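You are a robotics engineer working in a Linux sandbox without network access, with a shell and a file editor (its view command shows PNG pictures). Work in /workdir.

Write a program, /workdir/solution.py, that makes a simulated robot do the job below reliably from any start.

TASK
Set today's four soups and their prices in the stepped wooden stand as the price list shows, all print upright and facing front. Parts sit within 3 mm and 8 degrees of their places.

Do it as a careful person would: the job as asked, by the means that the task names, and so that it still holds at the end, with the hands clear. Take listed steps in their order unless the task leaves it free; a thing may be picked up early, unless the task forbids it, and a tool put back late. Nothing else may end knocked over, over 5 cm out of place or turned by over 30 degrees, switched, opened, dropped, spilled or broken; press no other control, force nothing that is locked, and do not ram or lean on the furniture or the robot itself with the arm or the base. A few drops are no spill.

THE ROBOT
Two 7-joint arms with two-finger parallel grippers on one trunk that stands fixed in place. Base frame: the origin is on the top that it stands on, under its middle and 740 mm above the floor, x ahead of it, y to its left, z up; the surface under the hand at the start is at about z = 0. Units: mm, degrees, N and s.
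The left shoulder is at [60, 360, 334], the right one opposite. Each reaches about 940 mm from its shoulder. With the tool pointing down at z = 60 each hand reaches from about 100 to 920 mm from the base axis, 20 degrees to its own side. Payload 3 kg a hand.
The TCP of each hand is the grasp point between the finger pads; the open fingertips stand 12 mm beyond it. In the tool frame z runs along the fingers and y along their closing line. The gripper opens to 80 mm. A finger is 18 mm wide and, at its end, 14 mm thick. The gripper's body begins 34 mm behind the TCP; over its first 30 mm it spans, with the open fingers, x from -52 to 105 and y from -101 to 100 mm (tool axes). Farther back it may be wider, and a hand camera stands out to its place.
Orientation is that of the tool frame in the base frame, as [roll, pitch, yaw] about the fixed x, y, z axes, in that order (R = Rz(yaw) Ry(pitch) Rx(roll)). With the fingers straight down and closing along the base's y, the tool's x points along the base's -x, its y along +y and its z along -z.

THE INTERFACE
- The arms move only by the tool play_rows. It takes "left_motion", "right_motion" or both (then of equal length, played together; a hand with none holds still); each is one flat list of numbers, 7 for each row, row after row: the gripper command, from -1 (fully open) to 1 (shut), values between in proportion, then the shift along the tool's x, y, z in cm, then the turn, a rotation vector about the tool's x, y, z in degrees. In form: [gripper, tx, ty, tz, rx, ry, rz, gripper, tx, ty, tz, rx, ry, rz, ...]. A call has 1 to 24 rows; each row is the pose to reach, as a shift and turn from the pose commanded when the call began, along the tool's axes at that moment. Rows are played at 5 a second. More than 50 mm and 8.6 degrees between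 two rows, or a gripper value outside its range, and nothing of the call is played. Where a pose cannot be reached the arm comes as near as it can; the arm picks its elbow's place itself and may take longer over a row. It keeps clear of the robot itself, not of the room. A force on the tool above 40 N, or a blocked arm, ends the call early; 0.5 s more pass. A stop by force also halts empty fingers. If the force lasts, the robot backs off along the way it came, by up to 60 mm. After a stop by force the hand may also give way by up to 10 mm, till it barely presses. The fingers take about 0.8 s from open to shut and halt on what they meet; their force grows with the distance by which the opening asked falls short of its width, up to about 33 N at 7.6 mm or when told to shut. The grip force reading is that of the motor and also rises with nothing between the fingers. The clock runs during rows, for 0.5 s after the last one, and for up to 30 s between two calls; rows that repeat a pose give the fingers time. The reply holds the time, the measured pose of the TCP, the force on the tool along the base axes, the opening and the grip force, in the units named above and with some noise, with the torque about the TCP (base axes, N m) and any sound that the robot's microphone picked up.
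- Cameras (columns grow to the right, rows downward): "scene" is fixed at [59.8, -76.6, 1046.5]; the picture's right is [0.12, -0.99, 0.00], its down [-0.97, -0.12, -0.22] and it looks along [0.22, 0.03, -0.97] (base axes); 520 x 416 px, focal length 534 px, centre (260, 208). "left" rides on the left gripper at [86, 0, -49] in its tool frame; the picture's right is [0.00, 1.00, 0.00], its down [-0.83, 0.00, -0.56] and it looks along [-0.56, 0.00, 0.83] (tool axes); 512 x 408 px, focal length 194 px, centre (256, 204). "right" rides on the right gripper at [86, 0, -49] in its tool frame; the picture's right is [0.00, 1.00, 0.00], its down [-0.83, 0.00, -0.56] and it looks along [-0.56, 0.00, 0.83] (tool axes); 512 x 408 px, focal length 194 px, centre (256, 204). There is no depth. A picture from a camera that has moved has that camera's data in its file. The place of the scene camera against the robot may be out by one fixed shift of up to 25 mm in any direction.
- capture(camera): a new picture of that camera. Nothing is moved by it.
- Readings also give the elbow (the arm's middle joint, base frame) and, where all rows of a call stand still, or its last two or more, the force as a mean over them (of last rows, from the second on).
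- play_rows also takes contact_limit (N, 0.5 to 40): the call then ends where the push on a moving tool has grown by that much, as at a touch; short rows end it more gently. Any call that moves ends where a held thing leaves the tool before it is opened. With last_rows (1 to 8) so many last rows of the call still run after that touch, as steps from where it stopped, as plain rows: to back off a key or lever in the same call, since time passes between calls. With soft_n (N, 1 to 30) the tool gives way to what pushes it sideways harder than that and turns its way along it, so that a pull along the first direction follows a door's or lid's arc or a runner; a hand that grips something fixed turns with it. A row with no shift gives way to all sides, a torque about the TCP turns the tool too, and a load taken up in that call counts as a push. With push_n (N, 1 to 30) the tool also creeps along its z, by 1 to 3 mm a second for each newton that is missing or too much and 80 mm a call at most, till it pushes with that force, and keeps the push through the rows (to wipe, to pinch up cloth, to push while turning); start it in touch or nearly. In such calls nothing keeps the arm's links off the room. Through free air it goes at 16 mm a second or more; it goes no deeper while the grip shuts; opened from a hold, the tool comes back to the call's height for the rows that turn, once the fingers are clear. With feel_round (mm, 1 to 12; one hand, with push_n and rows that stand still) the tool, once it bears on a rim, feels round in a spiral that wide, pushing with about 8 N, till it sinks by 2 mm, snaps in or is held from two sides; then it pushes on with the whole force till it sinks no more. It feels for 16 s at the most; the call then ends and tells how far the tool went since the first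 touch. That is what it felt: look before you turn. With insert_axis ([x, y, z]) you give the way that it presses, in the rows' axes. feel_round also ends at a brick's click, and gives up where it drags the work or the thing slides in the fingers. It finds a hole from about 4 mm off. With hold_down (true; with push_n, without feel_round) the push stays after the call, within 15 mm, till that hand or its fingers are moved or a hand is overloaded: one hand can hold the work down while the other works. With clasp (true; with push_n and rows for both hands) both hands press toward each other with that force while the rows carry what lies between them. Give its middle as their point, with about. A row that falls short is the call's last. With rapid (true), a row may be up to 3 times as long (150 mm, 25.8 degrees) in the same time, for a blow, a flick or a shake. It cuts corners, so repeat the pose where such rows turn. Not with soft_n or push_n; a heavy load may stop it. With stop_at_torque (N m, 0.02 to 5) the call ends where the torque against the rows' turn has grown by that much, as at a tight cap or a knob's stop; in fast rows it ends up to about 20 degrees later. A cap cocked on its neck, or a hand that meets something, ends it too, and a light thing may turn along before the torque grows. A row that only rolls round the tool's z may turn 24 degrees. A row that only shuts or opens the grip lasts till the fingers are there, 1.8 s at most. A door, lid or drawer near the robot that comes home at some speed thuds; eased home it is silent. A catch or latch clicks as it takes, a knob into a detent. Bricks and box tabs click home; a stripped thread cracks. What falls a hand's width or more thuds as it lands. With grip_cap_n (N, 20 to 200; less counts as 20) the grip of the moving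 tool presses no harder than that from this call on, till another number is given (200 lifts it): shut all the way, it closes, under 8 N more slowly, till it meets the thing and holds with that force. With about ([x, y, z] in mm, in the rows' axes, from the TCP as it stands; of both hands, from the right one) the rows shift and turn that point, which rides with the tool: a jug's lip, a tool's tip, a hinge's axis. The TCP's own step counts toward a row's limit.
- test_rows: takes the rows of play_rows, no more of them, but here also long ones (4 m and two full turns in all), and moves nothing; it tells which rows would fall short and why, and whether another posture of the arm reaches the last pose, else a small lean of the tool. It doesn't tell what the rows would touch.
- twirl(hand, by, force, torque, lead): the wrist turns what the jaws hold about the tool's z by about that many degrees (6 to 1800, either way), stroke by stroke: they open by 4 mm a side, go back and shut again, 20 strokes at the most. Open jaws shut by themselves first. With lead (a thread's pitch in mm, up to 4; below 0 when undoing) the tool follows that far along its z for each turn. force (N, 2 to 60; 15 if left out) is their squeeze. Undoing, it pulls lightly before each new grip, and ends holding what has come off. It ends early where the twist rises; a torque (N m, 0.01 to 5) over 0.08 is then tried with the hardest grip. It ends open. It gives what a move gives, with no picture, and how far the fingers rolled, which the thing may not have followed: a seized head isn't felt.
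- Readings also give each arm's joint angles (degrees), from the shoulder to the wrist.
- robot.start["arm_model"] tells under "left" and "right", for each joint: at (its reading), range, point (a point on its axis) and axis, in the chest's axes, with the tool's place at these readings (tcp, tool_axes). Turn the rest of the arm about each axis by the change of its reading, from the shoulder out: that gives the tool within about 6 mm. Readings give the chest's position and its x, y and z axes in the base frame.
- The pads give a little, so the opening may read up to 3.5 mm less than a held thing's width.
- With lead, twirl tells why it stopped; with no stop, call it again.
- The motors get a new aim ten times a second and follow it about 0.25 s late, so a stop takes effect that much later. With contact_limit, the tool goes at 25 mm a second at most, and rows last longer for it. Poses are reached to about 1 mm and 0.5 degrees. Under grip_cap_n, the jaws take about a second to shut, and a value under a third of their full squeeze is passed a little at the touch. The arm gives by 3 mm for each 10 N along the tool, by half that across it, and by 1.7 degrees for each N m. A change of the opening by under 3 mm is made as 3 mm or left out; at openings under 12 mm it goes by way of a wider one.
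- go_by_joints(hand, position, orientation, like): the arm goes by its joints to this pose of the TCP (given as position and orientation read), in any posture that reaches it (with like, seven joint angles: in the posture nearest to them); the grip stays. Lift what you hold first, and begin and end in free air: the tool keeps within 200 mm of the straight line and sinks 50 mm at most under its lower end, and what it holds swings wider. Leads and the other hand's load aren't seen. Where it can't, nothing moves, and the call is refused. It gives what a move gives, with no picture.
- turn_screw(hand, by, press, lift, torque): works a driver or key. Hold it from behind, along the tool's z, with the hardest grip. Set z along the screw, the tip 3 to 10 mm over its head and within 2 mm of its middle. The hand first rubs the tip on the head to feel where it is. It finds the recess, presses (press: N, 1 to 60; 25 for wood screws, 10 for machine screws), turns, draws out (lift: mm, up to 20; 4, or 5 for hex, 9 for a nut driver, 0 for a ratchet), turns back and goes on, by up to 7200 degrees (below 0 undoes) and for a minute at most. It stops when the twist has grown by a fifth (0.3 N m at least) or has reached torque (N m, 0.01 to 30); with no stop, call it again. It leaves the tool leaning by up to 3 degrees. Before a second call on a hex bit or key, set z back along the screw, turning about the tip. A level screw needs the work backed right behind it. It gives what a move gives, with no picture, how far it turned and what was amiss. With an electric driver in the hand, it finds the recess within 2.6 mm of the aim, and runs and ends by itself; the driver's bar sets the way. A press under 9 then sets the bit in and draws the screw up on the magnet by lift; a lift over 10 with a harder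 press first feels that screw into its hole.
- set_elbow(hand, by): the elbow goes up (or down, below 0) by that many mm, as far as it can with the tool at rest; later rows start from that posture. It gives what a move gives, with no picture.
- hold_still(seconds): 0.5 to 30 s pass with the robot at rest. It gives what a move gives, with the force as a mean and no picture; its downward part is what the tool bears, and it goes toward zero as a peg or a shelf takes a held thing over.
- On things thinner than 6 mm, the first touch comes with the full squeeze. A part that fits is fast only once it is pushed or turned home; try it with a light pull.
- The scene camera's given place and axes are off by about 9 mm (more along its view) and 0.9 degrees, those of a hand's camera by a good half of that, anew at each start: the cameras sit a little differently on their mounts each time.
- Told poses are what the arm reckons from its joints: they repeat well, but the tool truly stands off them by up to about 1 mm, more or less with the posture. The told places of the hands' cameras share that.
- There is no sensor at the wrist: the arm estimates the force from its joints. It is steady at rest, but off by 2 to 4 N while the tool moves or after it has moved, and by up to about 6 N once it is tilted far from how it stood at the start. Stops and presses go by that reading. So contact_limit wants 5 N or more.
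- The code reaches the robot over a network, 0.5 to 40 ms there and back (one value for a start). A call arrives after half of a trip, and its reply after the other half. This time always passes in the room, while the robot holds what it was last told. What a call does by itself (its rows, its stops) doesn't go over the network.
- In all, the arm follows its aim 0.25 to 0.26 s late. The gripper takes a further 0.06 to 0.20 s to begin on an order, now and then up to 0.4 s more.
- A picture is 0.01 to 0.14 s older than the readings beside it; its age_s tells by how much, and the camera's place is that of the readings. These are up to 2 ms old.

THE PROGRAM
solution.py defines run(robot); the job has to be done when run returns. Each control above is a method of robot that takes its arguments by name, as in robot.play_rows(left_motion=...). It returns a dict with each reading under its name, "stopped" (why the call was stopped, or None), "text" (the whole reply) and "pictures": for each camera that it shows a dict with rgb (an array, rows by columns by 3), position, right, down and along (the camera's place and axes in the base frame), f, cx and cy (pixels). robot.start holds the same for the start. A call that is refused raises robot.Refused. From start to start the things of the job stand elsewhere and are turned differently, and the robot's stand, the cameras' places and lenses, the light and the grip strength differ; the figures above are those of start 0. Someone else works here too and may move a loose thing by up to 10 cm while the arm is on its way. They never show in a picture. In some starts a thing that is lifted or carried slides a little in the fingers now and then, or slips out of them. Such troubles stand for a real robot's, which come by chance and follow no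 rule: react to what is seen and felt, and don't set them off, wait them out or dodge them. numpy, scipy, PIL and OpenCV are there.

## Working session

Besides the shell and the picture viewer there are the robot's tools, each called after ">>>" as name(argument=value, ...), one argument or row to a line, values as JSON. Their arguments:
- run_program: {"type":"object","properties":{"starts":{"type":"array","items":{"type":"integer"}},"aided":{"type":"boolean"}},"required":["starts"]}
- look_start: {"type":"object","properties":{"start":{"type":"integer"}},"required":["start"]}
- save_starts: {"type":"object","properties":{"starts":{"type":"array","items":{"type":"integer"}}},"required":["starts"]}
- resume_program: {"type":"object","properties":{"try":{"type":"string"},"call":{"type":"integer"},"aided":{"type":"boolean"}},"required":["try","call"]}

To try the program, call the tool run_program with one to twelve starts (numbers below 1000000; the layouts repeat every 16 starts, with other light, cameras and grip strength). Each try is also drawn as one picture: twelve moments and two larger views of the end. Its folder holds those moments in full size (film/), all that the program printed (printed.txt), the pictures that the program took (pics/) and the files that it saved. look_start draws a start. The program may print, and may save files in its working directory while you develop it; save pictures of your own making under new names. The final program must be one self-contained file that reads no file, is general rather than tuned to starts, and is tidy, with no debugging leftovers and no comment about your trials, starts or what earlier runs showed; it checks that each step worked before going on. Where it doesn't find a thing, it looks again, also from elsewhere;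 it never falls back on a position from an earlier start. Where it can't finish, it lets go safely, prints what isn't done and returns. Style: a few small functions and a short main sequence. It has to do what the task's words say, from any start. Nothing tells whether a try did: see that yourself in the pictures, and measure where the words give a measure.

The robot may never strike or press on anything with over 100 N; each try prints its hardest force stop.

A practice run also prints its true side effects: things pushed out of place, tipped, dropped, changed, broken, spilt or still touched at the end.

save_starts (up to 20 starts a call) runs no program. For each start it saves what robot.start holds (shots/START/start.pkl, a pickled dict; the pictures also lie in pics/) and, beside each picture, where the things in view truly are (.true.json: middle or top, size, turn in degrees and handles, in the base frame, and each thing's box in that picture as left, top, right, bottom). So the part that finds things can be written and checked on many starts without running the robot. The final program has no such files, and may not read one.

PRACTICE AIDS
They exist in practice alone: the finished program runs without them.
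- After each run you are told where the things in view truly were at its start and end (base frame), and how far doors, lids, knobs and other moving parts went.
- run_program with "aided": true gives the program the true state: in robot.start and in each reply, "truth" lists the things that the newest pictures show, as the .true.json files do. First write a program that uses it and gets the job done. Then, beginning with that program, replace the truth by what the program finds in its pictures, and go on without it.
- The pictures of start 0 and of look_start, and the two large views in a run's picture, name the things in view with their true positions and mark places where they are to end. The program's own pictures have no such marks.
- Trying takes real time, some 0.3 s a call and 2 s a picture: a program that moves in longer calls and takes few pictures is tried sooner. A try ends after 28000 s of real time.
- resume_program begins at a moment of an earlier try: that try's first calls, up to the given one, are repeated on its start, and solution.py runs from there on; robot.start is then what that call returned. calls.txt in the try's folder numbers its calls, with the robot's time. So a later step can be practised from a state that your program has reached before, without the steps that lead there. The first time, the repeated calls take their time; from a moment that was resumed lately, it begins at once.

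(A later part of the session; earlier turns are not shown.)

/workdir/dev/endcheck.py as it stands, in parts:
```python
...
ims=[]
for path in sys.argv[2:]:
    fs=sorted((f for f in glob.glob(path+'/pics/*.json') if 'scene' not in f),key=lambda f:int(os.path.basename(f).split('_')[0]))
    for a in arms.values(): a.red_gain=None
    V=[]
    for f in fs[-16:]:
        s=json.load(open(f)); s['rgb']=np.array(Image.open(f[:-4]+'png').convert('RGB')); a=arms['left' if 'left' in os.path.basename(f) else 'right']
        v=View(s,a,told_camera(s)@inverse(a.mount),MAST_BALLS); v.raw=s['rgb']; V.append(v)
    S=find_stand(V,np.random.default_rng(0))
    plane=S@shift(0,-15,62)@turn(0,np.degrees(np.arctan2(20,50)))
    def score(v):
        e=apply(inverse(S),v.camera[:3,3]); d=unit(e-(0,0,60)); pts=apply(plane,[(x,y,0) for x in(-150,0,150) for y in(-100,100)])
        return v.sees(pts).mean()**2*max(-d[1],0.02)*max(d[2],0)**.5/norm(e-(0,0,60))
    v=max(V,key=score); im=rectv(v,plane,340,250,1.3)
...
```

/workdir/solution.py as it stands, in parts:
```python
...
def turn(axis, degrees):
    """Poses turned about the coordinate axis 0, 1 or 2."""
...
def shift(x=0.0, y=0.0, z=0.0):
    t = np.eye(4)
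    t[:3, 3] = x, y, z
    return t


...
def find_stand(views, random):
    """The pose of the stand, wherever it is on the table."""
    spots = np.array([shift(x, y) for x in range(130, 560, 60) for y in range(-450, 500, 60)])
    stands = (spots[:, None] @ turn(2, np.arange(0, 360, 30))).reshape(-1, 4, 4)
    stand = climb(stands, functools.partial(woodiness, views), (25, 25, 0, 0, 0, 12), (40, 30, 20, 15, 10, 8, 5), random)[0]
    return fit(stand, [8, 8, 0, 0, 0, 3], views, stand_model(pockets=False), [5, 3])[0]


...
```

>>> run_program(
  starts=[177,179,180,183,185,186,189,191],
)

```text
start 177: the program ran to its end; ended at 1597 s after 986 calls; force stops 0; side effects: none; picture: runs/039_start177/film.png
truly, at the start (base frame, mm): price stand middle [376.0, -99.0, 44.0], turned -77.0 degrees; clam chowder name bar middle [238.0, 344.0, 18.0], turned 114.0 degrees; number one block middle [252.0, -345.0, 18.0], turned -126.0 degrees; number two block middle [578.0, -301.0, 18.0], turned 40.0 degrees; number nine block middle [410.0, -309.0, 18.0], turned 111.0 degrees; number nine block middle [94.0, -31.0, 18.0], turned -82.0 degrees; tomato basil name bar middle [201.0, 100.0, 18.0], turned 103.0 degrees; number eight block middle [507.0, -470.0, 18.0], turned 179.0 degrees; number four block middle [178.0, -80.0, 18.0], turned -150.0 degrees; number nine block middle [208.0, -306.0, 18.0], turned 56.0 degrees; tortilla name bar middle [427.0, 196.0, 18.0], turned 133.0 degrees; number one block middle [386.0, -421.0, 18.0], turned -126.0 degrees; number zero block middle [466.0, -343.0, 18.0], turned -86.0 degrees; number four block middle [437.0, -412.0, 18.0], turned -31.0 degrees; number nine block middle [395.0, -505.0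, 18.0], turned 98.0 degrees; black bean name bar middle [274.0, 160.0, 18.0], turned -105.0 degrees
truly, at the end (base frame, mm): price stand middle [376.0, -99.0, 44.0], turned -77.0 degrees; clam chowder name bar middle [423.0, -6.0, 91.0], turned -77.0 degrees; number one block middle [349.0, -130.0, 51.0], turned -77.0 degrees; number two block middle [453.0, -137.0, 91.0], turned -76.0 degrees; number nine block middle [421.0, -219.0, 71.0], turned -77.0 degrees; number nine block middle [470.0, -209.0, 91.0], turned -78.0 degrees; tomato basil name bar middle [375.0, -17.0, 71.0], turned -77.0 degrees; number eight block middle [404.0, -148.0, 71.0], turned -77.0 degrees; number four block middle [365.0, -201.0, 51.0], turned -77.0 degrees; number nine block middle [323.0, -242.0, 31.0], turned -77.0 degrees; tortilla name bar middle [326.0, -29.0, 51.0], turned -77.0 degrees; number one block middle [447.0, -108.0, 91.0], turned -77.0 degrees; number zero block middle [356.0, -160.0, 51.0], turned -77.0 degrees; number four block middle [414.0, -191.0, 71.0], turned -77.0 degrees; number nine block middle [372.0, -231.0, 51.0], turned -78.0 degrees; black bean name bar middle [277.0, -41.0, 31.0], turned -77.0 degrees

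start 179: the program ran to its end; ended at 1623 s after 1034 calls; force stops 0; side effects: none; picture: runs/039_start179/film.png
truly, at the start (base frame, mm): price stand middle [359.0, 139.0, 44.0], turned -95.0 degrees; clam chowder name bar middle [380.0, 501.0, 18.0], turned 4.0 degrees; number one block middle [204.0, -226.0, 18.0], turned 32.0 degrees; number two block middle [249.0, -190.0, 18.0], turned -166.0 degrees; number nine block middle [106.0, -28.0, 18.0], turned 143.0 degrees; number nine block middle [168.0, -42.0, 18.0], turned 43.0 degrees; tomato basil name bar middle [176.0, 294.0, 18.0], turned -108.0 degrees; number eight block middle [133.0, 26.0, 18.0], turned -173.0 degrees; number four block middle [273.0, -340.0, 18.0], turned -30.0 degrees; number nine block middle [203.0, 2.0, 18.0], turned 55.0 degrees; tortilla name bar middle [459.0, 424.0, 18.0], turned 0.0 degrees; number one block middle [400.0, -240.0, 18.0], turned -140.0 degrees; number zero block middle [391.0, -180.0, 18.0], turned -176.0 degrees; number four block middle [431.0, -79.0, 18.0], turned 127.0 degrees; number nine block middle [527.0, -274.0, 18.0], turned 37.0 degrees; black bean name bar middle [258.0, 416.0, 18.0], turned -108.0 degrees
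truly, at the end (base frame, mm): price stand middle [359.0, 139.0, 44.0], turned -95.0 degrees; clam chowder name bar middle [433.0, 213.0, 91.0], turned -95.0 degrees; number one block middle [324.0, 117.0, 51.0], turned -94.0 degrees; number two block middle [421.0, 79.0, 91.0], turned -95.0 degrees; number nine block middle [414.0, 6.0, 91.0], turned -95.0 degrees; number nine block middle [364.0, 10.0, 71.0], turned -95.0 degrees; tomato basil name bar middle [383.0, 217.0, 71.0], turned -95.0 degrees; number eight block middle [371.0, 83.0, 71.0], turned -95.0 degrees; number four block middle [368.0, 40.0, 71.0], turned -95.0 degrees; number nine block middle [265.0, 19.0, 31.0], turned -95.0 degrees; tortilla name bar middle [332.0, 221.0, 51.0], turned -95.0 degrees; number one block middle [424.0, 109.0, 91.0], turned -95.0 degrees; number zero block middle [322.0, 87.0, 51.0], turned -95.0 degrees; number four block middle [268.0, 49.0, 31.0], turned -95.0 degrees; number nine block middle [417.0, 36.0, 91.0], turned -95.0 degrees; black bean name bar middle [283.0, 226.0, 31.0], turned -95.0 degrees

start 180: the program ran to its end; ended at 1562 s after 981 calls; force stops 0; side effects: none; picture: runs/039_start180/film.png
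truly, at the start (base frame, mm): price stand middle [318.0, -64.0, 44.0], turned 86.0 degrees; clam chowder name bar middle [453.0, 252.0, 18.0], turned 95.0 degrees; number one block middle [294.0, -386.0, 18.0], turned -142.0 degrees; number two block middle [450.0, -356.0, 18.0], turned -120.0 degrees; number nine block middle [492.0, -347.0, 18.0], turned 131.0 degrees; number nine block middle [341.0, -372.0, 18.0], turned 138.0 degrees; number eight block middle [132.0, -458.0, 18.0], turned -168.0 degrees; number four block middle [343.0, -251.0, 18.0], turned -62.0 degrees; number nine block middle [256.0, -490.0, 18.0], turned -87.0 degrees; tortilla name bar middle [476.0, -22.0, 18.0], turned 76.0 degrees; number one block middle [185.0, -294.0, 18.0], turned -60.0 degrees; number zero block middle [389.0, -535.0, 18.0], turned -132.0 degrees; number four block middle [541.0, -311.0, 18.0], turned -63.0 degrees; number nine block middle [465.0, -232.0, 18.0], turned -90.0 degrees; black bean name bar middle [272.0, 237.0, 18.0], turned 98.0 degrees; number nine block middle [452.0, -510.0, 18.0], turned 40.0 degrees
truly, at the end (base frame, mm): price stand middle [318.0, -64.0, 44.0], turned 86.0 degrees; clam chowder name bar middle [246.0, -138.0, 91.0], turned 86.0 degrees; number one block middle [253.0, -34.0, 91.0], turned 86.0 degrees; number two block middle [256.0, -4.0, 91.0], turned 86.0 degrees; number nine block middle [405.0, -15.0, 31.0], turned 86.0 degrees; number nine block middle [261.0, 69.0, 91.0], turned 85.0 degrees; tomato basil name bar middle [296.0, -142.0, 71.0], turned 86.0 degrees; number eight block middle [305.0, -8.0, 71.0], turned 86.0 degrees; number four block middle [408.0, 28.0, 31.0], turned 86.0 degrees; number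 nine block middle [310.0, 65.0, 71.0], turned 86.0 degrees; tortilla name bar middle [346.0, -145.0, 51.0], turned 86.0 degrees; number one block middle [353.0, -41.0, 51.0], turned 86.0 degrees; number zero block middle [355.0, -11.0, 51.0], turned 86.0 degrees; number four block middle [358.0, 31.0, 51.0], turned 86.0 degrees; number nine block middle [410.0, 58.0, 31.0], turned 86.0 degrees; black bean name bar middle [396.0, -149.0, 31.0], turned 86.0 degrees
Looking again: a part did not stay where it was set down

start 183: the program ran to its end; ended at 1641 s after 1016 calls; force stops 1, the hardest at 45 N; side effects: none; picture: runs/039_start183/film.png
truly, at the start (base frame, mm): price stand middle [331.0, 109.0, 44.0], turned 89.0 degrees; clam chowder name bar middle [187.0, 304.0, 18.0], turned 81.0 degrees; number one block middle [456.0, -91.0, 18.0], turned 114.0 degrees; number two block middle [90.0, -77.0, 18.0], turned 149.0 degrees; number nine block middle [198.0, -298.0, 18.0], turned 116.0 degrees; number nine block middle [475.0, -44.0, 18.0], turned 137.0 degrees; tomato basil name bar middle [123.0, 169.0, 18.0], turned 166.0 degrees; number eight block middle [455.0, -154.0, 18.0], turned -102.0 degrees; number four block middle [98.0, -17.0, 18.0], turned 123.0 degrees; number nine block middle [239.0, -191.0, 18.0], turned 48.0 degrees; tortilla name bar middle [464.0, 378.0, 18.0], turned -18.0 degrees; number one block middle [268.0, -309.0, 18.0], turned -140.0 degrees; number zero block middle [214.0, -123.0, 18.0], turned 77.0 degrees; number four block middle [168.0, -227.0, 18.0], turned -115.0 degrees; number nine block middle [296.0, -223.0, 18.0], turned 29.0 degrees; black bean name bar middle [271.0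, 418.0, 18.0], turned -97.0 degrees
truly, at the end (base frame, mm): price stand middle [331.0, 109.0, 44.0], turned 89.0 degrees; clam chowder name bar middle [263.0, 31.0, 91.0], turned 89.0 degrees; number one block middle [265.0, 135.0, 91.0], turned 89.0 degrees; number two block middle [266.0, 165.0, 91.0], turned 88.0 degrees; number nine block middle [266.0, 209.0, 91.0], turned 89.0 degrees; number nine block middle [316.0, 237.0, 71.0], turned 88.0 degrees; tomato basil name bar middle [313.0, 30.0, 71.0], turned 89.0 degrees; number eight block middle [315.0, 165.0, 71.0], turned 89.0 degrees; number four block middle [416.0, 205.0, 31.0], turned 88.0 degrees; number nine block middle [415.0, 162.0, 31.0], turned 89.0 degrees; tortilla name bar middle [363.0, 29.0, 51.0], turned 89.0 degrees; number one block middle [364.0, 133.0, 51.0], turned 88.0 degrees; number zero block middle [365.0, 163.0, 51.0], turned 89.0 degrees; number four block middle [366.0, 206.0, 51.0], turned 89.0 degrees; number nine block middle [417.0, 235.0, 31.0], turned 88.0 degrees; black bean name bar middle [413.0, 28.0, 31.0], turned 89.0 degrees
Looking again: a part has been swept out of a tight place

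start 185: the program ran to its end; ended at 2577 s after 1437 calls; force stops 0; side effects: none; picture: runs/039_start185/film.png
truly, at the start (base frame, mm): price stand middle [362.0, 208.0, 44.0], turned 90.0 degrees; clam chowder name bar middle [233.0, 542.0, 18.0], turned 41.0 degrees; number one block middle [499.0, 171.0, 18.0], turned -38.0 degrees; number two block middle [447.0, -151.0, 18.0], turned 19.0 degrees; number nine block middle [359.0, -37.0, 18.0], turned 37.0 degrees; number nine block middle [155.0, 283.0, 18.0], turned 89.0 degrees; number eight block middle [256.0, -212.0, 18.0], turned 45.0 degrees; number four block middle [432.0, -37.0, 18.0], turned -44.0 degrees; number nine block middle [118.0, 203.0, 18.0], turned -20.0 degrees; tortilla name bar middle [527.0, 477.0, 18.0], turned 93.0 degrees; number zero block middle [486.0, -24.0, 18.0], turned 120.0 degrees; number four block middle [101.0, 78.0, 18.0], turned 163.0 degrees; number nine block middle [197.0, -294.0, 18.0], turned 61.0 degrees; black bean name bar middle [434.0, 539.0, 18.0], turned -38.0 degrees; number nine block middle [259.0, -171.0, 18.0], turned 14.0 degrees; number four block middle [74.0, -77.0, 18.0], turned -158.0 degrees
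truly, at the end (base frame, mm): price stand middle [362.0, 208.0, 44.0], turned 90.0 degrees; clam chowder name bar middle [295.0, 129.0, 91.0], turned 90.0 degrees; number one block middle [396.0, 233.0, 51.0], turned 90.0 degrees; number two block middle [296.0, 262.0, 91.0], turned 90.0 degrees; number nine block middle [446.0, 335.0, 31.0], turned 90.0 degrees; number nine block middle [296.0, 306.0, 91.0], turned 90.0 degrees; tomato basil name bar middle [346.0, 128.0, 71.0], turned 90.0 degrees; number eight block middle [346.0, 262.0, 71.0], turned 90.0 degrees; number four block middle [445.0, 305.0, 31.0], turned 91.0 degrees; number nine block middle [396.0, 336.0, 51.0], turned 90.0 degrees; tortilla name bar middle [395.0, 128.0, 51.0], turned 90.0 degrees; number one block middle [295.0, 233.0, 91.0], turned 90.0 degrees; number zero block middle [396.0, 263.0, 51.0], turned 90.0 degrees; number four block middle [395.0, 305.0, 51.0], turned 90.0 degrees; number nine block middle [445.0, 262.0, 31.0], turned 90.0 degrees; black bean name bar middle [446.0, 129.0, 31.0], turned 90.0 degrees
Looking again: a part slipped out of the fingers
Looking again: a part did not stay where it was set down
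Looking again: a part did not stay where it was set down

start 186: the program ran to its end; ended at 2086 s after 1213 calls; force stops 0; side effects: none; picture: runs/039_start186/film.png
truly, at the start (base frame, mm): price stand middle [387.0, 25.0, 44.0], turned 94.0 degrees; clam chowder name bar middle [390.0, 320.0, 18.0], turned -93.0 degrees; number one block middle [400.0, -175.0, 18.0], turned -46.0 degrees; number two block middle [132.0, -183.0, 18.0], turned 34.0 degrees; number nine block middle [115.0, -94.0, 18.0], turned -94.0 degrees; number nine block middle [356.0, -221.0, 18.0], turned 80.0 degrees; tomato basil name bar middle [261.0, 269.0, 18.0], turned 123.0 degrees; number eight block middle [238.0, 1.0, 18.0], turned -132.0 degrees; number four block middle [464.0, -271.0, 18.0], turned -64.0 degrees; number nine block middle [514.0, -288.0, 18.0], turned 61.0 degrees; tortilla name bar middle [470.0, 336.0, 18.0], turned 98.0 degrees; number one block middle [95.0, 14.0, 18.0], turned -38.0 degrees; number zero block middle [192.0, -280.0, 18.0], turned -53.0 degrees; number four block middle [254.0, -385.0, 18.0], turned 110.0 degrees; number nine block middle [498.0, -202.0, 18.0], turned 68.0 degrees; black bean name bar middle [104.0, 184.0, 18.0], turned -17.0 degrees
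truly, at the end (base frame, mm): price stand middle [387.0, 25.0, 44.0], turned 94.0 degrees; clam chowder name bar middle [325.0, -58.0, 91.0], turned 94.0 degrees; number one block middle [417.0, 51.0, 51.0], turned 94.0 degrees; number two block middle [316.0, 76.0, 91.0], turned 94.0 degrees; number nine block middle [314.0, 119.0, 91.0], turned 93.0 degrees; number nine block middle [461.0, 158.0, 31.0], turned 94.0 degrees; tomato basil name bar middle [375.0, -55.0, 71.0], turned 94.0 degrees; number eight block middle [366.0, 78.0, 71.0], turned 94.0 degrees; number four block middle [464.0, 128.0, 31.0], turned 94.0 degrees; number nine block middle [312.0, 149.0, 91.0], turned 94.0 degrees; tortilla name bar middle [425.0, -52.0, 51.0], turned 94.0 degrees; number one block middle [318.0, 45.0, 91.0], turned 93.0 degrees; number zero block middle [416.0, 81.0, 51.0], turned 93.0 degrees; number four block middle [363.0, 122.0, 71.0], turned 94.0 degrees; number nine block middle [466.0, 85.0, 31.0], turned 94.0 degrees; black bean name bar middle [475.0, -48.0, 31.0], turned 94.0 degrees
Looking again: a part did not stay where it was set down
Looking again: a part slipped out of the fingers
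Looking again: the fingers did not get a part free

start 189: the program ran to its end; ended at 2059 s after 1172 calls; force stops 0; side effects: none; picture: runs/039_start189/film.png
truly, at the start (base frame, mm): price stand middle [291.0, 179.0, 44.0], turned 94.0 degrees; clam chowder name bar middle [487.0, 500.0, 18.0], turned -127.0 degrees; number one block middle [143.0, 260.0, 18.0], turned -158.0 degrees; number two block middle [302.0, -47.0, 18.0], turned -32.0 degrees; number nine block middle [296.0, -132.0, 18.0], turned -129.0 degrees; number nine block middle [345.0, -102.0, 18.0], turned -70.0 degrees; tomato basil name bar middle [428.0, 367.0, 18.0], turned 92.0 degrees; number eight block middle [453.0, -14.0, 18.0], turned -80.0 degrees; number four block middle [409.0, -222.0, 18.0], turned 131.0 degrees; number nine block middle [-2.0, -113.0, 18.0], turned 171.0 degrees; number one block middle [437.0, -61.0, 18.0], turned 27.0 degrees; number zero block middle [126.0, -32.0, 18.0], turned -92.0 degrees; number four block middle [438.0, 53.0, 18.0], turned -121.0 degrees; number nine block middle [208.0, -284.0, 18.0], turned 16.0 degrees; number nine block middle [307.0, -316.0, 18.0], turned -91.0 degrees; number four block middle [223.0, -137.0, 18.0], turned 71.0 degrees
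truly, at the end (base frame, mm): price stand middle [291.0, 179.0, 44.0], turned 94.0 degrees; clam chowder name bar middle [230.0, 95.0, 91.0], turned 94.0 degrees; number one block middle [323.0, 206.0, 51.0], turned 94.0 degrees; number two block middle [220.0, 229.0, 91.0], turned 93.0 degrees; number nine block middle [216.0, 302.0, 91.0], turned 94.0 degrees; number nine block middle [371.0, 239.0, 31.0], turned 94.0 degrees; tomato basil name bar middle [279.0, 99.0, 71.0], turned 94.0 degrees; number eight block middle [271.0, 233.0, 71.0], turned 94.0 degrees; number four block middle [318.0, 278.0, 51.0], turned 94.0 degrees; number nine block middle [218.0, 272.0, 91.0], turned 95.0 degrees; tortilla name bar middle [329.0, 102.0, 51.0], turned 94.0 degrees; number one block middle [222.0, 200.0, 91.0], turned 93.0 degrees; number zero block middle [321.0, 236.0, 51.0], turned 93.0 degrees; number four block middle [367.0, 282.0, 31.0], turned 93.0 degrees; number nine block middle [366.0, 312.0, 31.0], turned 93.0 degrees; black bean name bar middle [379.0, 105.0, 31.0], turned 94.0 degrees
Looking again: a part has been swept out of a tight place

start 191: the program ran to its end; ended at 1677 s after 1061 calls; force stops 1, the hardest at 40 N; side effects: none; picture: runs/039_start191/film.png
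truly, at the start (base frame, mm): price stand middle [346.0, 141.0, 44.0], turned -90.0 degrees; clam chowder name bar middle [479.0, 263.0, 18.0], turned -93.0 degrees; number one block middle [507.0, 17.0, 18.0], turned -98.0 degrees; number two block middle [358.0, -138.0, 18.0], turned 28.0 degrees; number nine block middle [352.0, -47.0, 18.0], turned -94.0 degrees; number nine block middle [527.0, -165.0, 18.0], turned -40.0 degrees; tomato basil name bar middle [226.0, 383.0, 18.0], turned -104.0 degrees; number eight block middle [198.0, 58.0, 18.0], turned 166.0 degrees; number four block middle [487.0, -117.0, 18.0], turned 143.0 degrees; number nine block middle [167.0, -177.0, 18.0], turned 79.0 degrees; tortilla name bar middle [390.0, 456.0, 18.0], turned -109.0 degrees; number one block middle [432.0, -309.0, 18.0], turned 81.0 degrees; number zero block middle [141.0, -7.0, 18.0], turned -72.0 degrees; number four block middle [308.0, -242.0, 18.0], turned 32.0 degrees; number nine block middle [188.0, 11.0, 18.0], turned 74.0 degrees; black bean name bar middle [122.0, 224.0, 18.0], turned -136.0 degrees
truly, at the end (base frame, mm): price stand middle [345.0, 141.0, 44.0], turned -90.0 degrees; clam chowder name bar middle [413.0, 220.0, 91.0], turned -90.0 degrees; number one block middle [412.0, 116.0, 91.0], turned -90.0 degrees; number two block middle [413.0, 85.0, 91.0], turned -90.0 degrees; number nine block middle [262.0, 13.0, 31.0], turned -90.0 degrees; number nine block middle [413.0, 43.0, 91.0], turned -90.0 degrees; tomato basil name bar middle [363.0, 220.0, 71.0], turned -90.0 degrees; number eight block middle [362.0, 86.0, 71.0], turned -90.0 degrees; number four block middle [312.0, 43.0, 51.0], turned -90.0 degrees; number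 nine block middle [312.0, 14.0, 51.0], turned -90.0 degrees; tortilla name bar middle [312.0, 221.0, 51.0], turned -90.0 degrees; number one block middle [312.0, 116.0, 51.0], turned -90.0 degrees; number zero block middle [313.0, 86.0, 51.0], turned -90.0 degrees; number four block middle [262.0, 43.0, 31.0], turned -90.0 degrees; number nine block middle [262.0, 87.0, 31.0], turned -90.0 degrees; black bean name bar middle [262.0, 220.0, 31.0], turned -90.0 degrees
```

```bash
cd /workdir; cd dev; python endcheck.py /tmp/a.png ../runs/039_start* | tail -3; for s in 183 191; do grep -n -i -E "passed its|force" ../runs/039_start$s/calls.txt | grep -vi "contact_limit\"" | cut -c1-260 | head -3; done; head -5 ../runs/039_start183/calls.txt | cut -c1-250
```

```text
1 2.1 s play_rows
2 4.3 s go_by_joints
3 6.5 s go_by_joints
4 7.6 s hold_still
5 7.6 s capture
```

View /tmp/a.png

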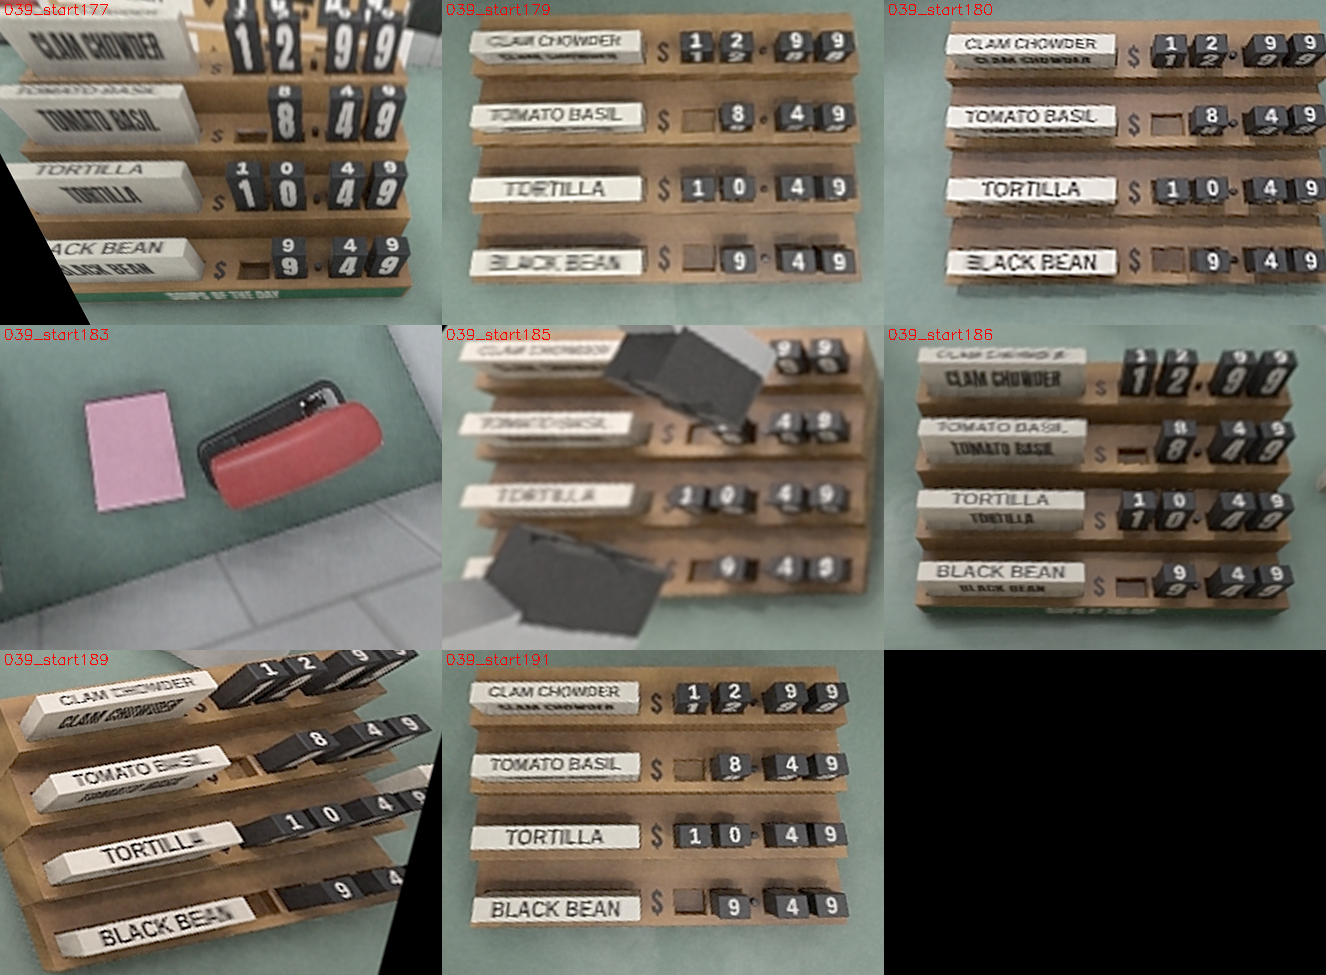

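```bash
cd /workdir/dev; python - <<'E'
s=open('endcheck.py').read()
s=s.replace("for path in sys.argv[2:]:\n","for path in sys.argv[2:]:\n    path,_,given=path.partition(':')\n").replace("S=find_stand(V,np.random.default_rng(0))","g=given and eval(given); S=shift(g[0],g[1])@turn(2,g[2]) if g else find_stand(V,np.random.default_rng(0))").replace("fs[-16:]","fs[-8 if given else -16:]").replace("for x in(-150,0,150) for y in(-100,100)","for x in(-150,-75,0,75,150) for y in(-100,0,100)").replace("mean()**2","mean()**8")
open('endcheck.py','w').write(s)
E
python endcheck.py /tmp/b.png ../runs/039_start183:331,109,89 ../runs/039_start185:362,208,90 ../runs/039_start189:291,179,94 | tail -3; cd ..; md5sum solution.py
```

```text
b67046fcf98164a817e7cdaa9192064a  solution.py
```

View /tmp/b.png

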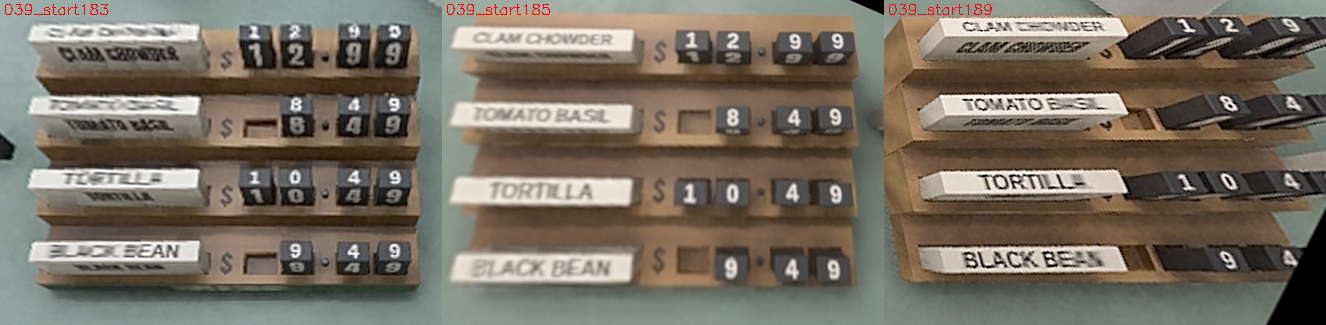

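>>> run_program(
  starts=[192,194,197,198,200,203,204,206],
)

```text
start 192: the program ran to its end; ended at 1873 s after 1153 calls; force stops 0; side effects: none; picture: runs/040_start192/film.png
truly, at the start (base frame, mm): price stand middle [237.0, -7.0, 44.0], turned -177.0 degrees; clam chowder name bar middle [150.0, 207.0, 18.0], turned 81.0 degrees; number one block middle [113.0, -455.0, 18.0], turned 66.0 degrees; number nine block middle [517.0, -345.0, 18.0], turned 124.0 degrees; number nine block middle [358.0, -356.0, 18.0], turned 164.0 degrees; number eight block middle [381.0, -169.0, 18.0], turned -57.0 degrees; number four block middle [327.0, -277.0, 18.0], turned 93.0 degrees; number nine block middle [446.0, -334.0, 18.0], turned -149.0 degrees; tortilla name bar middle [508.0, 236.0, 18.0], turned -30.0 degrees; number one block middle [493.0, -247.0, 18.0], turned -114.0 degrees; number zero block middle [324.0, -160.0, 18.0], turned -66.0 degrees; number four block middle [218.0, -274.0, 18.0], turned -86.0 degrees; number nine block middle [217.0, -232.0, 18.0], turned -82.0 degrees; black bean name bar middle [461.0, 16.0, 18.0], turned -57.0 degrees; number nine block middle [372.0, -313.0, 18.0], turned -168.0 degrees; number four block middle [438.0, -129.0, 18.0], turned -130.0 degrees
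truly, at the end (base frame, mm): price stand middle [237.0, -7.0, 44.0], turned -177.0 degrees; clam chowder name bar middle [320.0, -70.0, 91.0], turned -177.0 degrees; number one block middle [216.0, -75.0, 91.0], turned -177.0 degrees; number two block middle [186.0, -77.0, 91.0], turned -177.0 degrees; number nine block middle [106.0, 69.0, 31.0], turned -178.0 degrees; number nine block middle [178.0, 73.0, 31.0], turned -177.0 degrees; tomato basil name bar middle [318.0, -20.0, 71.0], turned -177.0 degrees; number eight block middle [184.0, -27.0, 71.0], turned -177.0 degrees; number four block middle [138.0, 21.0, 51.0], turned -177.0 degrees; number nine block middle [110.0, -31.0, 71.0], turned -178.0 degrees; tortilla name bar middle [315.0, 30.0, 51.0], turned -177.0 degrees; number one block middle [211.0, 25.0, 51.0], turned -177.0 degrees; number zero block middle [181.0, 23.0, 51.0], turned -176.0 degrees; number four block middle [140.0, -30.0, 71.0], turned -177.0 degrees; number nine block middle [108.0, 19.0, 51.0], turned -177.0 degrees; black bean name bar middle [312.0, 80.0, 31.0], turned -178.0 degrees
Looking again: a part did not stay where it was set down

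start 194: the program ran to its end; ended at 2846 s after 1647 calls; force stops 0; side effects: none; picture: runs/040_start194/film.png
truly, at the start (base frame, mm): price stand middle [358.0, -42.0, 44.0], turned -91.0 degrees; number one block middle [270.0, -434.0, 18.0], turned 99.0 degrees; number two block middle [173.0, -178.0, 18.0], turned 84.0 degrees; number nine block middle [219.0, -169.0, 18.0], turned -31.0 degrees; number nine block middle [294.0, -502.0, 18.0], turned 148.0 degrees; tomato basil name bar middle [118.0, -31.0, 18.0], turned -179.0 degrees; number four block middle [486.0, -533.0, 18.0], turned 113.0 degrees; tortilla name bar middle [401.0, 231.0, 18.0], turned -100.0 degrees; number one block middle [387.0, -313.0, 18.0], turned -125.0 degrees; number zero block middle [521.0, -328.0, 18.0], turned 137.0 degrees; number four block middle [151.0, -235.0, 18.0], turned -166.0 degrees; number nine block middle [188.0, -112.0, 18.0], turned 142.0 degrees; black bean name bar middle [161.0, 84.0, 18.0], turned 32.0 degrees; number nine block middle [146.0, 11.0, 18.0], turned -14.0 degrees; number four block middle [425.0, -372.0, 18.0], turned -165.0 degrees; number nine block middle [215.0, -299.0, 18.0], turned 99.0 degrees
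truly, at the end (base frame, mm): price stand middle [358.0, -42.0, 44.0], turned -91.0 degrees; clam chowder name bar middle [426.0, 35.0, 91.0], turned -91.0 degrees; number one block middle [324.0, -67.0, 51.0], turned -90.0 degrees; number two block middle [424.0, -99.0, 91.0], turned -91.0 degrees; number nine block middle [373.0, -171.0, 71.0], turned -91.0 degrees; number nine block middle [274.0, -96.0, 31.0], turned -91.0 degrees; tomato basil name bar middle [376.0, 36.0, 71.0], turned -91.0 degrees; number eight block middle [374.0, -97.0, 71.0], turned -91.0 degrees; number four block middle [273.0, -139.0, 31.0], turned -91.0 degrees; number nine block middle [423.0, -141.0, 91.0], turned -91.0 degrees; tortilla name bar middle [327.0, 37.0, 51.0], turned -91.0 degrees; number one block middle [424.0, -69.0, 91.0], turned -91.0 degrees; number zero block middle [324.0, -97.0, 51.0], turned -91.0 degrees; number four block middle [324.0, -140.0, 51.0], turned -91.0 degrees; number nine block middle [423.0, -171.0, 91.0], turned -91.0 degrees; black bean name bar middle [276.0, 38.0, 31.0], turned -91.0 degrees
Looking again: a part slipped out of the fingers
Looking again: a part slipped out of the fingers
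Looking again: a part slipped out of the fingers
Looking again: stopped (left hand): the held thing left the tool; the commanded pose is now the measured one
Looking again: no hand can get at a part or a pocket
Looking again: a part slipped out of the fingers

start 197: the program ran to its end; ended at 2416 s after 1391 calls; force stops 0; side effects: none; picture: runs/040_start197/film.png
truly, at the start (base frame, mm): price stand middle [279.0, -43.0, 44.0], turned -2.0 degrees; clam chowder name bar middle [529.0, 233.0, 18.0], turned 89.0 degrees; number one block middle [458.0, -478.0, 18.0], turned 108.0 degrees; number two block middle [358.0, -351.0, 18.0], turned -143.0 degrees; number nine block middle [308.0, -412.0, 18.0], turned -92.0 degrees; number nine block middle [364.0, -288.0, 18.0], turned 14.0 degrees; tomato basil name bar middle [124.0, 178.0, 18.0], turned -64.0 degrees; number eight block middle [484.0, -231.0, 18.0], turned 17.0 degrees; number four block middle [276.0, -212.0, 18.0], turned -117.0 degrees; number nine block middle [242.0, -295.0, 18.0], turned 120.0 degrees; tortilla name bar middle [415.0, 173.0, 18.0], turned -125.0 degrees; number one block middle [165.0, -429.0, 18.0], turned 145.0 degrees; number zero block middle [294.0, -470.0, 18.0], turned 66.0 degrees; number four block middle [209.0, -241.0, 18.0], turned 92.0 degrees; number nine block middle [386.0, -470.0, 18.0], turned 59.0 degrees; black bean name bar middle [264.0, 210.0, 18.0], turned -118.0 degrees
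truly, at the end (base frame, mm): price stand middle [279.0, -43.0, 44.0], turned -2.0 degrees; clam chowder name bar middle [203.0, 27.0, 91.0], turned -2.0 degrees; number one block middle [307.0, 23.0, 91.0], turned -2.0 degrees; number two block middle [337.0, 22.0, 91.0], turned -2.0 degrees; number nine block middle [410.0, 19.0, 91.0], turned -2.0 degrees; number nine block middle [408.0, -31.0, 71.0], turned -2.0 degrees; tomato basil name bar middle [200.0, -23.0, 71.0], turned -2.0 degrees; number eight block middle [335.0, -28.0, 71.0], turned -2.0 degrees; number four block middle [375.0, -129.0, 31.0], turned -2.0 degrees; number nine block middle [404.0, -130.0, 31.0], turned -2.0 degrees; tortilla name bar middle [199.0, -73.0, 51.0], turned -2.0 degrees; number one block middle [303.0, -77.0, 51.0], turned -2.0 degrees; number zero block middle [333.0, -78.0, 51.0], turned -1.0 degrees; number four block middle [376.0, -79.0, 51.0], turned -2.0 degrees; number nine block middle [331.0, -128.0, 31.0], turned -2.0 degrees; black bean name bar middle [198.0, -123.0, 31.0], turned -2.0 degrees

start 198: the program ran to its end; ended at 1535 s after 962 calls; force stops 0; side effects: none; picture: runs/040_start198/film.png
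truly, at the start (base frame, mm): price stand middle [337.0, 202.0, 44.0], turned -90.0 degrees; clam chowder name bar middle [411.0, 492.0, 18.0], turned 85.0 degrees; number one block middle [116.0, -26.0, 18.0], turned 153.0 degrees; number two block middle [109.0, 94.0, 18.0], turned 3.0 degrees; number nine block middle [352.0, -227.0, 18.0], turned 91.0 degrees; number nine block middle [438.0, -24.0, 18.0], turned -145.0 degrees; tomato basil name bar middle [148.0, 187.0, 18.0], turned -84.0 degrees; number eight block middle [356.0, -59.0, 18.0], turned -147.0 degrees; number four block middle [423.0, -88.0, 18.0], turned -43.0 degrees; number nine block middle [71.0, 164.0, 18.0], turned 78.0 degrees; tortilla name bar middle [304.0, 583.0, 18.0], turned 171.0 degrees; number one block middle [393.0, 7.0, 18.0], turned -29.0 degrees; number zero block middle [203.0, -102.0, 18.0], turned 176.0 degrees; number four block middle [239.0, -262.0, 18.0], turned -9.0 degrees; number nine block middle [179.0, -158.0, 18.0], turned -41.0 degrees; black bean name bar middle [185.0, 513.0, 18.0], turned 74.0 degrees
truly, at the end (base frame, mm): price stand middle [338.0, 201.0, 44.0], turned -90.0 degrees; clam chowder name bar middle [405.0, 280.0, 91.0], turned -91.0 degrees; number one block middle [405.0, 176.0, 91.0], turned -90.0 degrees; number two block middle [405.0, 146.0, 91.0], turned -90.0 degrees; number nine block middle [355.0, 73.0, 71.0], turned -90.0 degrees; number nine block middle [405.0, 73.0, 91.0], turned -90.0 degrees; tomato basil name bar middle [355.0, 281.0, 71.0], turned -90.0 degrees; number eight block middle [354.0, 146.0, 71.0], turned -90.0 degrees; number four block middle [305.0, 103.0, 51.0], turned -90.0 degrees; number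 nine block middle [254.0, 74.0, 31.0], turned -90.0 degrees; tortilla name bar middle [305.0, 280.0, 51.0], turned -90.0 degrees; number one block middle [305.0, 177.0, 51.0], turned -90.0 degrees; number zero block middle [304.0, 147.0, 51.0], turned -90.0 degrees; number four block middle [354.0, 104.0, 71.0], turned -90.0 degrees; number nine block middle [255.0, 147.0, 31.0], turned -90.0 degrees; black bean name bar middle [255.0, 280.0, 31.0], turned -90.0 degrees

start 200: the program ran to its end; ended at 2820 s after 1530 calls; force stops 0; side effects: none; picture: runs/040_start200/film.png
truly, at the start (base frame, mm): price stand middle [367.0, 30.0, 44.0], turned -93.0 degrees; clam chowder name bar middle [409.0, 292.0, 18.0], turned -70.0 degrees; number one block middle [139.0, 97.0, 18.0], turned -162.0 degrees; number two block middle [409.0, -325.0, 18.0], turned -72.0 degrees; number nine block middle [366.0, -445.0, 18.0], turned 88.0 degrees; number nine block middle [367.0, -220.0, 18.0], turned -106.0 degrees; tomato basil name bar middle [505.0, 422.0, 18.0], turned -159.0 degrees; number eight block middle [109.0, -46.0, 18.0], turned -80.0 degrees; number four block middle [221.0, -218.0, 18.0], turned 12.0 degrees; number nine block middle [202.0, 44.0, 18.0], turned -3.0 degrees; tortilla name bar middle [52.0, 209.0, 18.0], turned -146.0 degrees; number one block middle [222.0, -121.0, 18.0], turned -45.0 degrees; number zero block middle [464.0, -177.0, 18.0], turned -103.0 degrees; number four block middle [237.0, -324.0, 18.0], turned -75.0 degrees; number nine block middle [409.0, -397.0, 18.0], turned 166.0 degrees; black bean name bar middle [192.0, 240.0, 18.0], turned 88.0 degrees
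truly, at the end (base frame, mm): price stand middle [365.0, 31.0, 44.0], turned -93.0 degrees; clam chowder name bar middle [437.0, 105.0, 91.0], turned -93.0 degrees; number one block middle [331.0, 8.0, 51.0], turned -93.0 degrees; number two block middle [429.0, -27.0, 91.0], turned -93.0 degrees; number nine block middle [376.0, -98.0, 71.0], turned -93.0 degrees; number nine block middle [280.0, -20.0, 31.0], turned -93.0 degrees; tomato basil name bar middle [386.0, 109.0, 71.0], turned -93.0 degrees; number eight block middle [379.0, -26.0, 71.0], turned -93.0 degrees; number four block middle [377.0, -68.0, 71.0], turned -93.0 degrees; number nine block middle [275.0, -93.0, 31.0], turned -93.0 degrees; tortilla name bar middle [337.0, 112.0, 51.0], turned -93.0 degrees; number one block middle [431.0, 3.0, 91.0], turned -92.0 degrees; number zero block middle [329.0, -23.0, 51.0], turned -93.0 degrees; number four block middle [327.0, -66.0, 51.0], turned -93.0 degrees; number nine block middle [425.0, -100.0, 91.0], turned -93.0 degrees; black bean name bar middle [287.0, 114.0, 31.0], turned -93.0 degrees
Looking again: a part slipped out of the fingers
Looking again: the hand met something on its way down
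Looking again: a part slipped out of the fingers
Looking again: a part did not stay where it was set down
Looking again: a part did not stay where it was set down

start 203: the program ran to its end; ended at 21532 s after 10819 calls; force stops 2, the hardest at 40 N; side effects: pb other was pushed out of place; pb other name was pushed out of place; pb other was pushed out of place; picture: runs/040_start203/film.png
truly, at the start (base frame, mm): price stand middle [309.0, 4.0, 44.0], turned 5.0 degrees; clam chowder name bar middle [420.0, 217.0, 18.0], turned -81.0 degrees; number one block middle [443.0, -152.0, 18.0], turned 83.0 degrees; number two block middle [273.0, -535.0, 18.0], turned -15.0 degrees; number nine block middle [414.0, -380.0, 18.0], turned -91.0 degrees; number nine block middle [506.0, -191.0, 18.0], turned -141.0 degrees; tomato basil name bar middle [107.0, 234.0, 18.0], turned -160.0 degrees; number eight block middle [400.0, -423.0, 18.0], turned -70.0 degrees; number four block middle [337.0, -251.0, 18.0], turned -162.0 degrees; number nine block middle [438.0, -331.0, 18.0], turned 73.0 degrees; tortilla name bar middle [215.0, 292.0, 18.0], turned 83.0 degrees; number one block middle [327.0, -158.0, 18.0], turned 140.0 degrees; number zero block middle [263.0, -246.0, 18.0], turned 92.0 degrees; number four block middle [383.0, -278.0, 18.0], turned -108.0 degrees; number nine block middle [210.0, -212.0, 18.0], turned -30.0 degrees; black bean name bar middle [298.0, 256.0, 18.0], turned -84.0 degrees
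truly, at the end (base frame, mm): price stand middle [309.0, 4.0, 44.0], turned 5.0 degrees; clam chowder name bar middle [359.0, -216.0, 18.0], turned 4.0 degrees; number one block middle [337.0, -27.0, 51.0], turned 5.0 degrees; number two block middle [357.0, 76.0, 91.0], turned 6.0 degrees; number nine block middle [440.0, -18.0, 51.0], turned 5.0 degrees; number nine block middle [400.0, 79.0, 91.0], turned 6.0 degrees; tomato basil name bar middle [229.0, 13.0, 71.0], turned 6.0 degrees; number eight block middle [362.0, 25.0, 71.0], turned 5.0 degrees; number four block middle [414.0, -70.0, 31.0], turned 5.0 degrees; number nine block middle [444.0, -67.0, 31.0], turned 4.0 degrees; tortilla name bar middle [233.0, -36.0, 51.0], turned 5.0 degrees; number one block middle [328.0, 73.0, 91.0], turned 5.0 degrees; number zero block middle [366.0, -24.0, 51.0], turned 6.0 degrees; number four block middle [409.0, -20.0, 51.0], turned 6.0 degrees; number nine block middle [434.0, 33.0, 71.0], turned 5.0 degrees; black bean name bar middle [238.0, -87.0, 31.0], turned 5.0 degrees
Looking again: the stand has been moved
Looking again: a part is no longer where it was
Looking again: the stand has been moved
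Looking again: the stand has been moved
Looking again: the stand has been moved
Looking again: the stand has been moved
Looking again: the stand has been moved
Looking again: the stand has been moved
Looking again: the stand has been moved
Looking again: the stand has been moved
Looking again: the stand has been moved
Looking again: the stand has been moved
Looking again: a part does not sit in its pocket
Looking again: the stand has been moved
Looking again: a part is no longer where it was
Looking again: the stand has been moved
Looking again: a part is no longer where it was
Looking again: the stand has been moved
Looking again: the stand has been moved
Looking again: a part does not sit in its pocket
Looking again: the stand has been moved
Looking again: a part is no longer where it was
Looking again: the stand has been moved
Looking again: a part does not sit in its pocket
Looking again: the stand has been moved
Looking again: the stand has been moved
Looking again: a part does not sit in its pocket
Looking again: the stand has been moved
Looking again: a part does not sit in its pocket
Looking again: a part is no longer where it was
Looking again: a part is no longer where it was
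Looking again: a part did not stay where it was set down
Looking again: a part did not stay where it was set down
Looking again: the stand has been moved
Looking again: a part did not stay where it was set down
Looking again: the stand has been moved
Looking again: a part does not sit in its pocket
Looking again: a part does not sit in its pocket
Looking again: the stand has been moved
Looking again: the stand has been moved
Looking again: a part does not sit in its pocket
Looking again: a part does not sit in its pocket
Looking again: a part is no longer where it was
Looking again: a part does not sit in its pocket
Looking again: a part is no longer where it was
Looking again: a part does not sit in its pocket
Looking again: a part is no longer where it was
Looking again: the stand has been moved
Looking again: a part is no longer where it was
Looking again: a part is no longer where it was
Not done: step 4 pocket 1

start 204: the program ran to its end; ended at 1552 s after 974 calls; force stops 0; side effects: none; picture: runs/040_start204/film.png
truly, at the start (base frame, mm): price stand middle [341.0, 69.0, 44.0], turned -89.0 degrees; clam chowder name bar middle [480.0, 181.0, 18.0], turned -85.0 degrees; number one block middle [440.0, -252.0, 18.0], turned 155.0 degrees; number two block middle [68.0, -125.0, 18.0], turned 22.0 degrees; number nine block middle [401.0, -412.0, 18.0], turned -12.0 degrees; number nine block middle [374.0, -277.0, 18.0], turned -179.0 degrees; tomato basil name bar middle [138.0, 210.0, 18.0], turned 112.0 degrees; number eight block middle [287.0, -367.0, 18.0], turned -14.0 degrees; number four block middle [80.0, -25.0, 18.0], turned -43.0 degrees; number nine block middle [479.0, -80.0, 18.0], turned 92.0 degrees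; tortilla name bar middle [565.0, 340.0, 18.0], turned -77.0 degrees; number one block middle [158.0, 70.0, 18.0], turned -179.0 degrees; number zero block middle [282.0, -160.0, 18.0], turned 113.0 degrees; number four block middle [137.0, -237.0, 18.0], turned 99.0 degrees; number nine block middle [407.0, -188.0, 18.0], turned 168.0 degrees; black bean name bar middle [224.0, 355.0, 18.0], turned -12.0 degrees
truly, at the end (base frame, mm): price stand middle [341.0, 69.0, 44.0], turned -89.0 degrees; clam chowder name bar middle [406.0, 149.0, 91.0], turned -89.0 degrees; number one block middle [408.0, 45.0, 91.0], turned -89.0 degrees; number two block middle [408.0, 15.0, 91.0], turned -89.0 degrees; number nine block middle [259.0, 12.0, 31.0], turned -89.0 degrees; number nine block middle [310.0, -59.0, 51.0], turned -89.0 degrees; tomato basil name bar middle [356.0, 149.0, 71.0], turned -89.0 degrees; number eight block middle [359.0, 15.0, 71.0], turned -89.0 degrees; number four block middle [359.0, -28.0, 71.0], turned -89.0 degrees; number nine block middle [410.0, -58.0, 91.0], turned -90.0 degrees; tortilla name bar middle [306.0, 147.0, 51.0], turned -89.0 degrees; number one block middle [308.0, 43.0, 51.0], turned -89.0 degrees; number zero block middle [309.0, 14.0, 51.0], turned -89.0 degrees; number four block middle [309.0, -29.0, 51.0], turned -89.0 degrees; number nine block middle [260.0, -61.0, 31.0], turned -89.0 degrees; black bean name bar middle [257.0, 147.0, 31.0], turned -89.0 degrees

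start 206: the program ran to its end; ended at 1524 s after 968 calls; force stops 0; side effects: none; picture: runs/040_start206/film.png
truly, at the start (base frame, mm): price stand middle [315.0, -63.0, 44.0], turned -89.0 degrees; number one block middle [130.0, -453.0, 18.0], turned -107.0 degrees; number two block middle [370.0, -545.0, 18.0], turned 104.0 degrees; number nine block middle [461.0, -177.0, 18.0], turned 23.0 degrees; number nine block middle [450.0, 98.0, 18.0], turned 157.0 degrees; tomato basil name bar middle [392.0, 243.0, 18.0], turned 100.0 degrees; number eight block middle [494.0, -310.0, 18.0], turned -121.0 degrees; number four block middle [488.0, 51.0, 18.0], turned 13.0 degrees; tortilla name bar middle [510.0, 220.0, 18.0], turned -4.0 degrees; number one block middle [300.0, -531.0, 18.0], turned -175.0 degrees; number zero block middle [405.0, -353.0, 18.0], turned -136.0 degrees; number four block middle [241.0, -331.0, 18.0], turned -12.0 degrees; number nine block middle [479.0, -228.0, 18.0], turned -125.0 degrees; black bean name bar middle [244.0, 146.0, 18.0], turned -175.0 degrees; number nine block middle [322.0, -272.0, 18.0], turned -107.0 degrees; number four block middle [209.0, -260.0, 18.0], turned 151.0 degrees
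truly, at the end (base frame, mm): price stand middle [315.0, -63.0, 44.0], turned -89.0 degrees; clam chowder name bar middle [380.0, 17.0, 91.0], turned -89.0 degrees; number one block middle [383.0, -86.0, 91.0], turned -88.0 degrees; number two block middle [384.0, -117.0, 91.0], turned -89.0 degrees; number nine block middle [285.0, -192.0, 51.0], turned -89.0 degrees; number nine block middle [235.0, -193.0, 31.0], turned -89.0 degrees; tomato basil name bar middle [330.0, 17.0, 71.0], turned -88.0 degrees; number eight block middle [333.0, -117.0, 71.0], turned -89.0 degrees; number four block middle [284.0, -162.0, 51.0], turned -89.0 degrees; number nine block middle [335.0, -190.0, 71.0], turned -88.0 degrees; tortilla name bar middle [280.0, 15.0, 51.0], turned -88.0 degrees; number one block middle [282.0, -89.0, 51.0], turned -89.0 degrees; number zero block middle [284.0, -119.0, 51.0], turned -88.0 degrees; number four block middle [334.0, -160.0, 71.0], turned -89.0 degrees; number nine block middle [384.0, -159.0, 91.0], turned -88.0 degrees; black bean name bar middle [230.0, 14.0, 31.0], turned -88.0 degrees
```

```bash
cd /workdir/dev; R=../runs/040_start; timeout 100 python endcheck.py /tmp/b.png ${R}192:237,-7,-177 ${R}194:358,-42,-91 ${R}197:279,-43,-2 ${R}198:338,201,-90 ${R}200:365,31,-93 ${R}203:309,4,5 ${R}204:341,69,-89 ${R}206:315,-63,-89 | tail -3; cd ..; md5sum solution.py runs/040_start203/solution.py; cat runs/039_start*/printed.txt runs/040_start*/printed.txt | sort | uniq -c | sort -rn | cut -c1-120
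```

```text
b67046fcf98164a817e7cdaa9192064a  solution.py
b67046fcf98164a817e7cdaa9192064a  runs/040_start203/solution.py
     25 Looking again: the stand has been moved
     11 Looking again: a part is no longer where it was
     11 Looking again: a part does not sit in its pocket
     10 Looking again: a part did not stay where it was set down
      8 Looking again: a part slipped out of the fingers
      2 Looking again: a part has been swept out of a tight place
      1 Not done: step 4 pocket 1
      1 Looking again: the hand met something on its way down
      1 Looking again: the fingers did not get a part free
      1 Looking again: stopped (left hand): the held thing left the tool; the commanded pose is now the measured one
      1 Looking again: no hand can get at a part or a pocket
```

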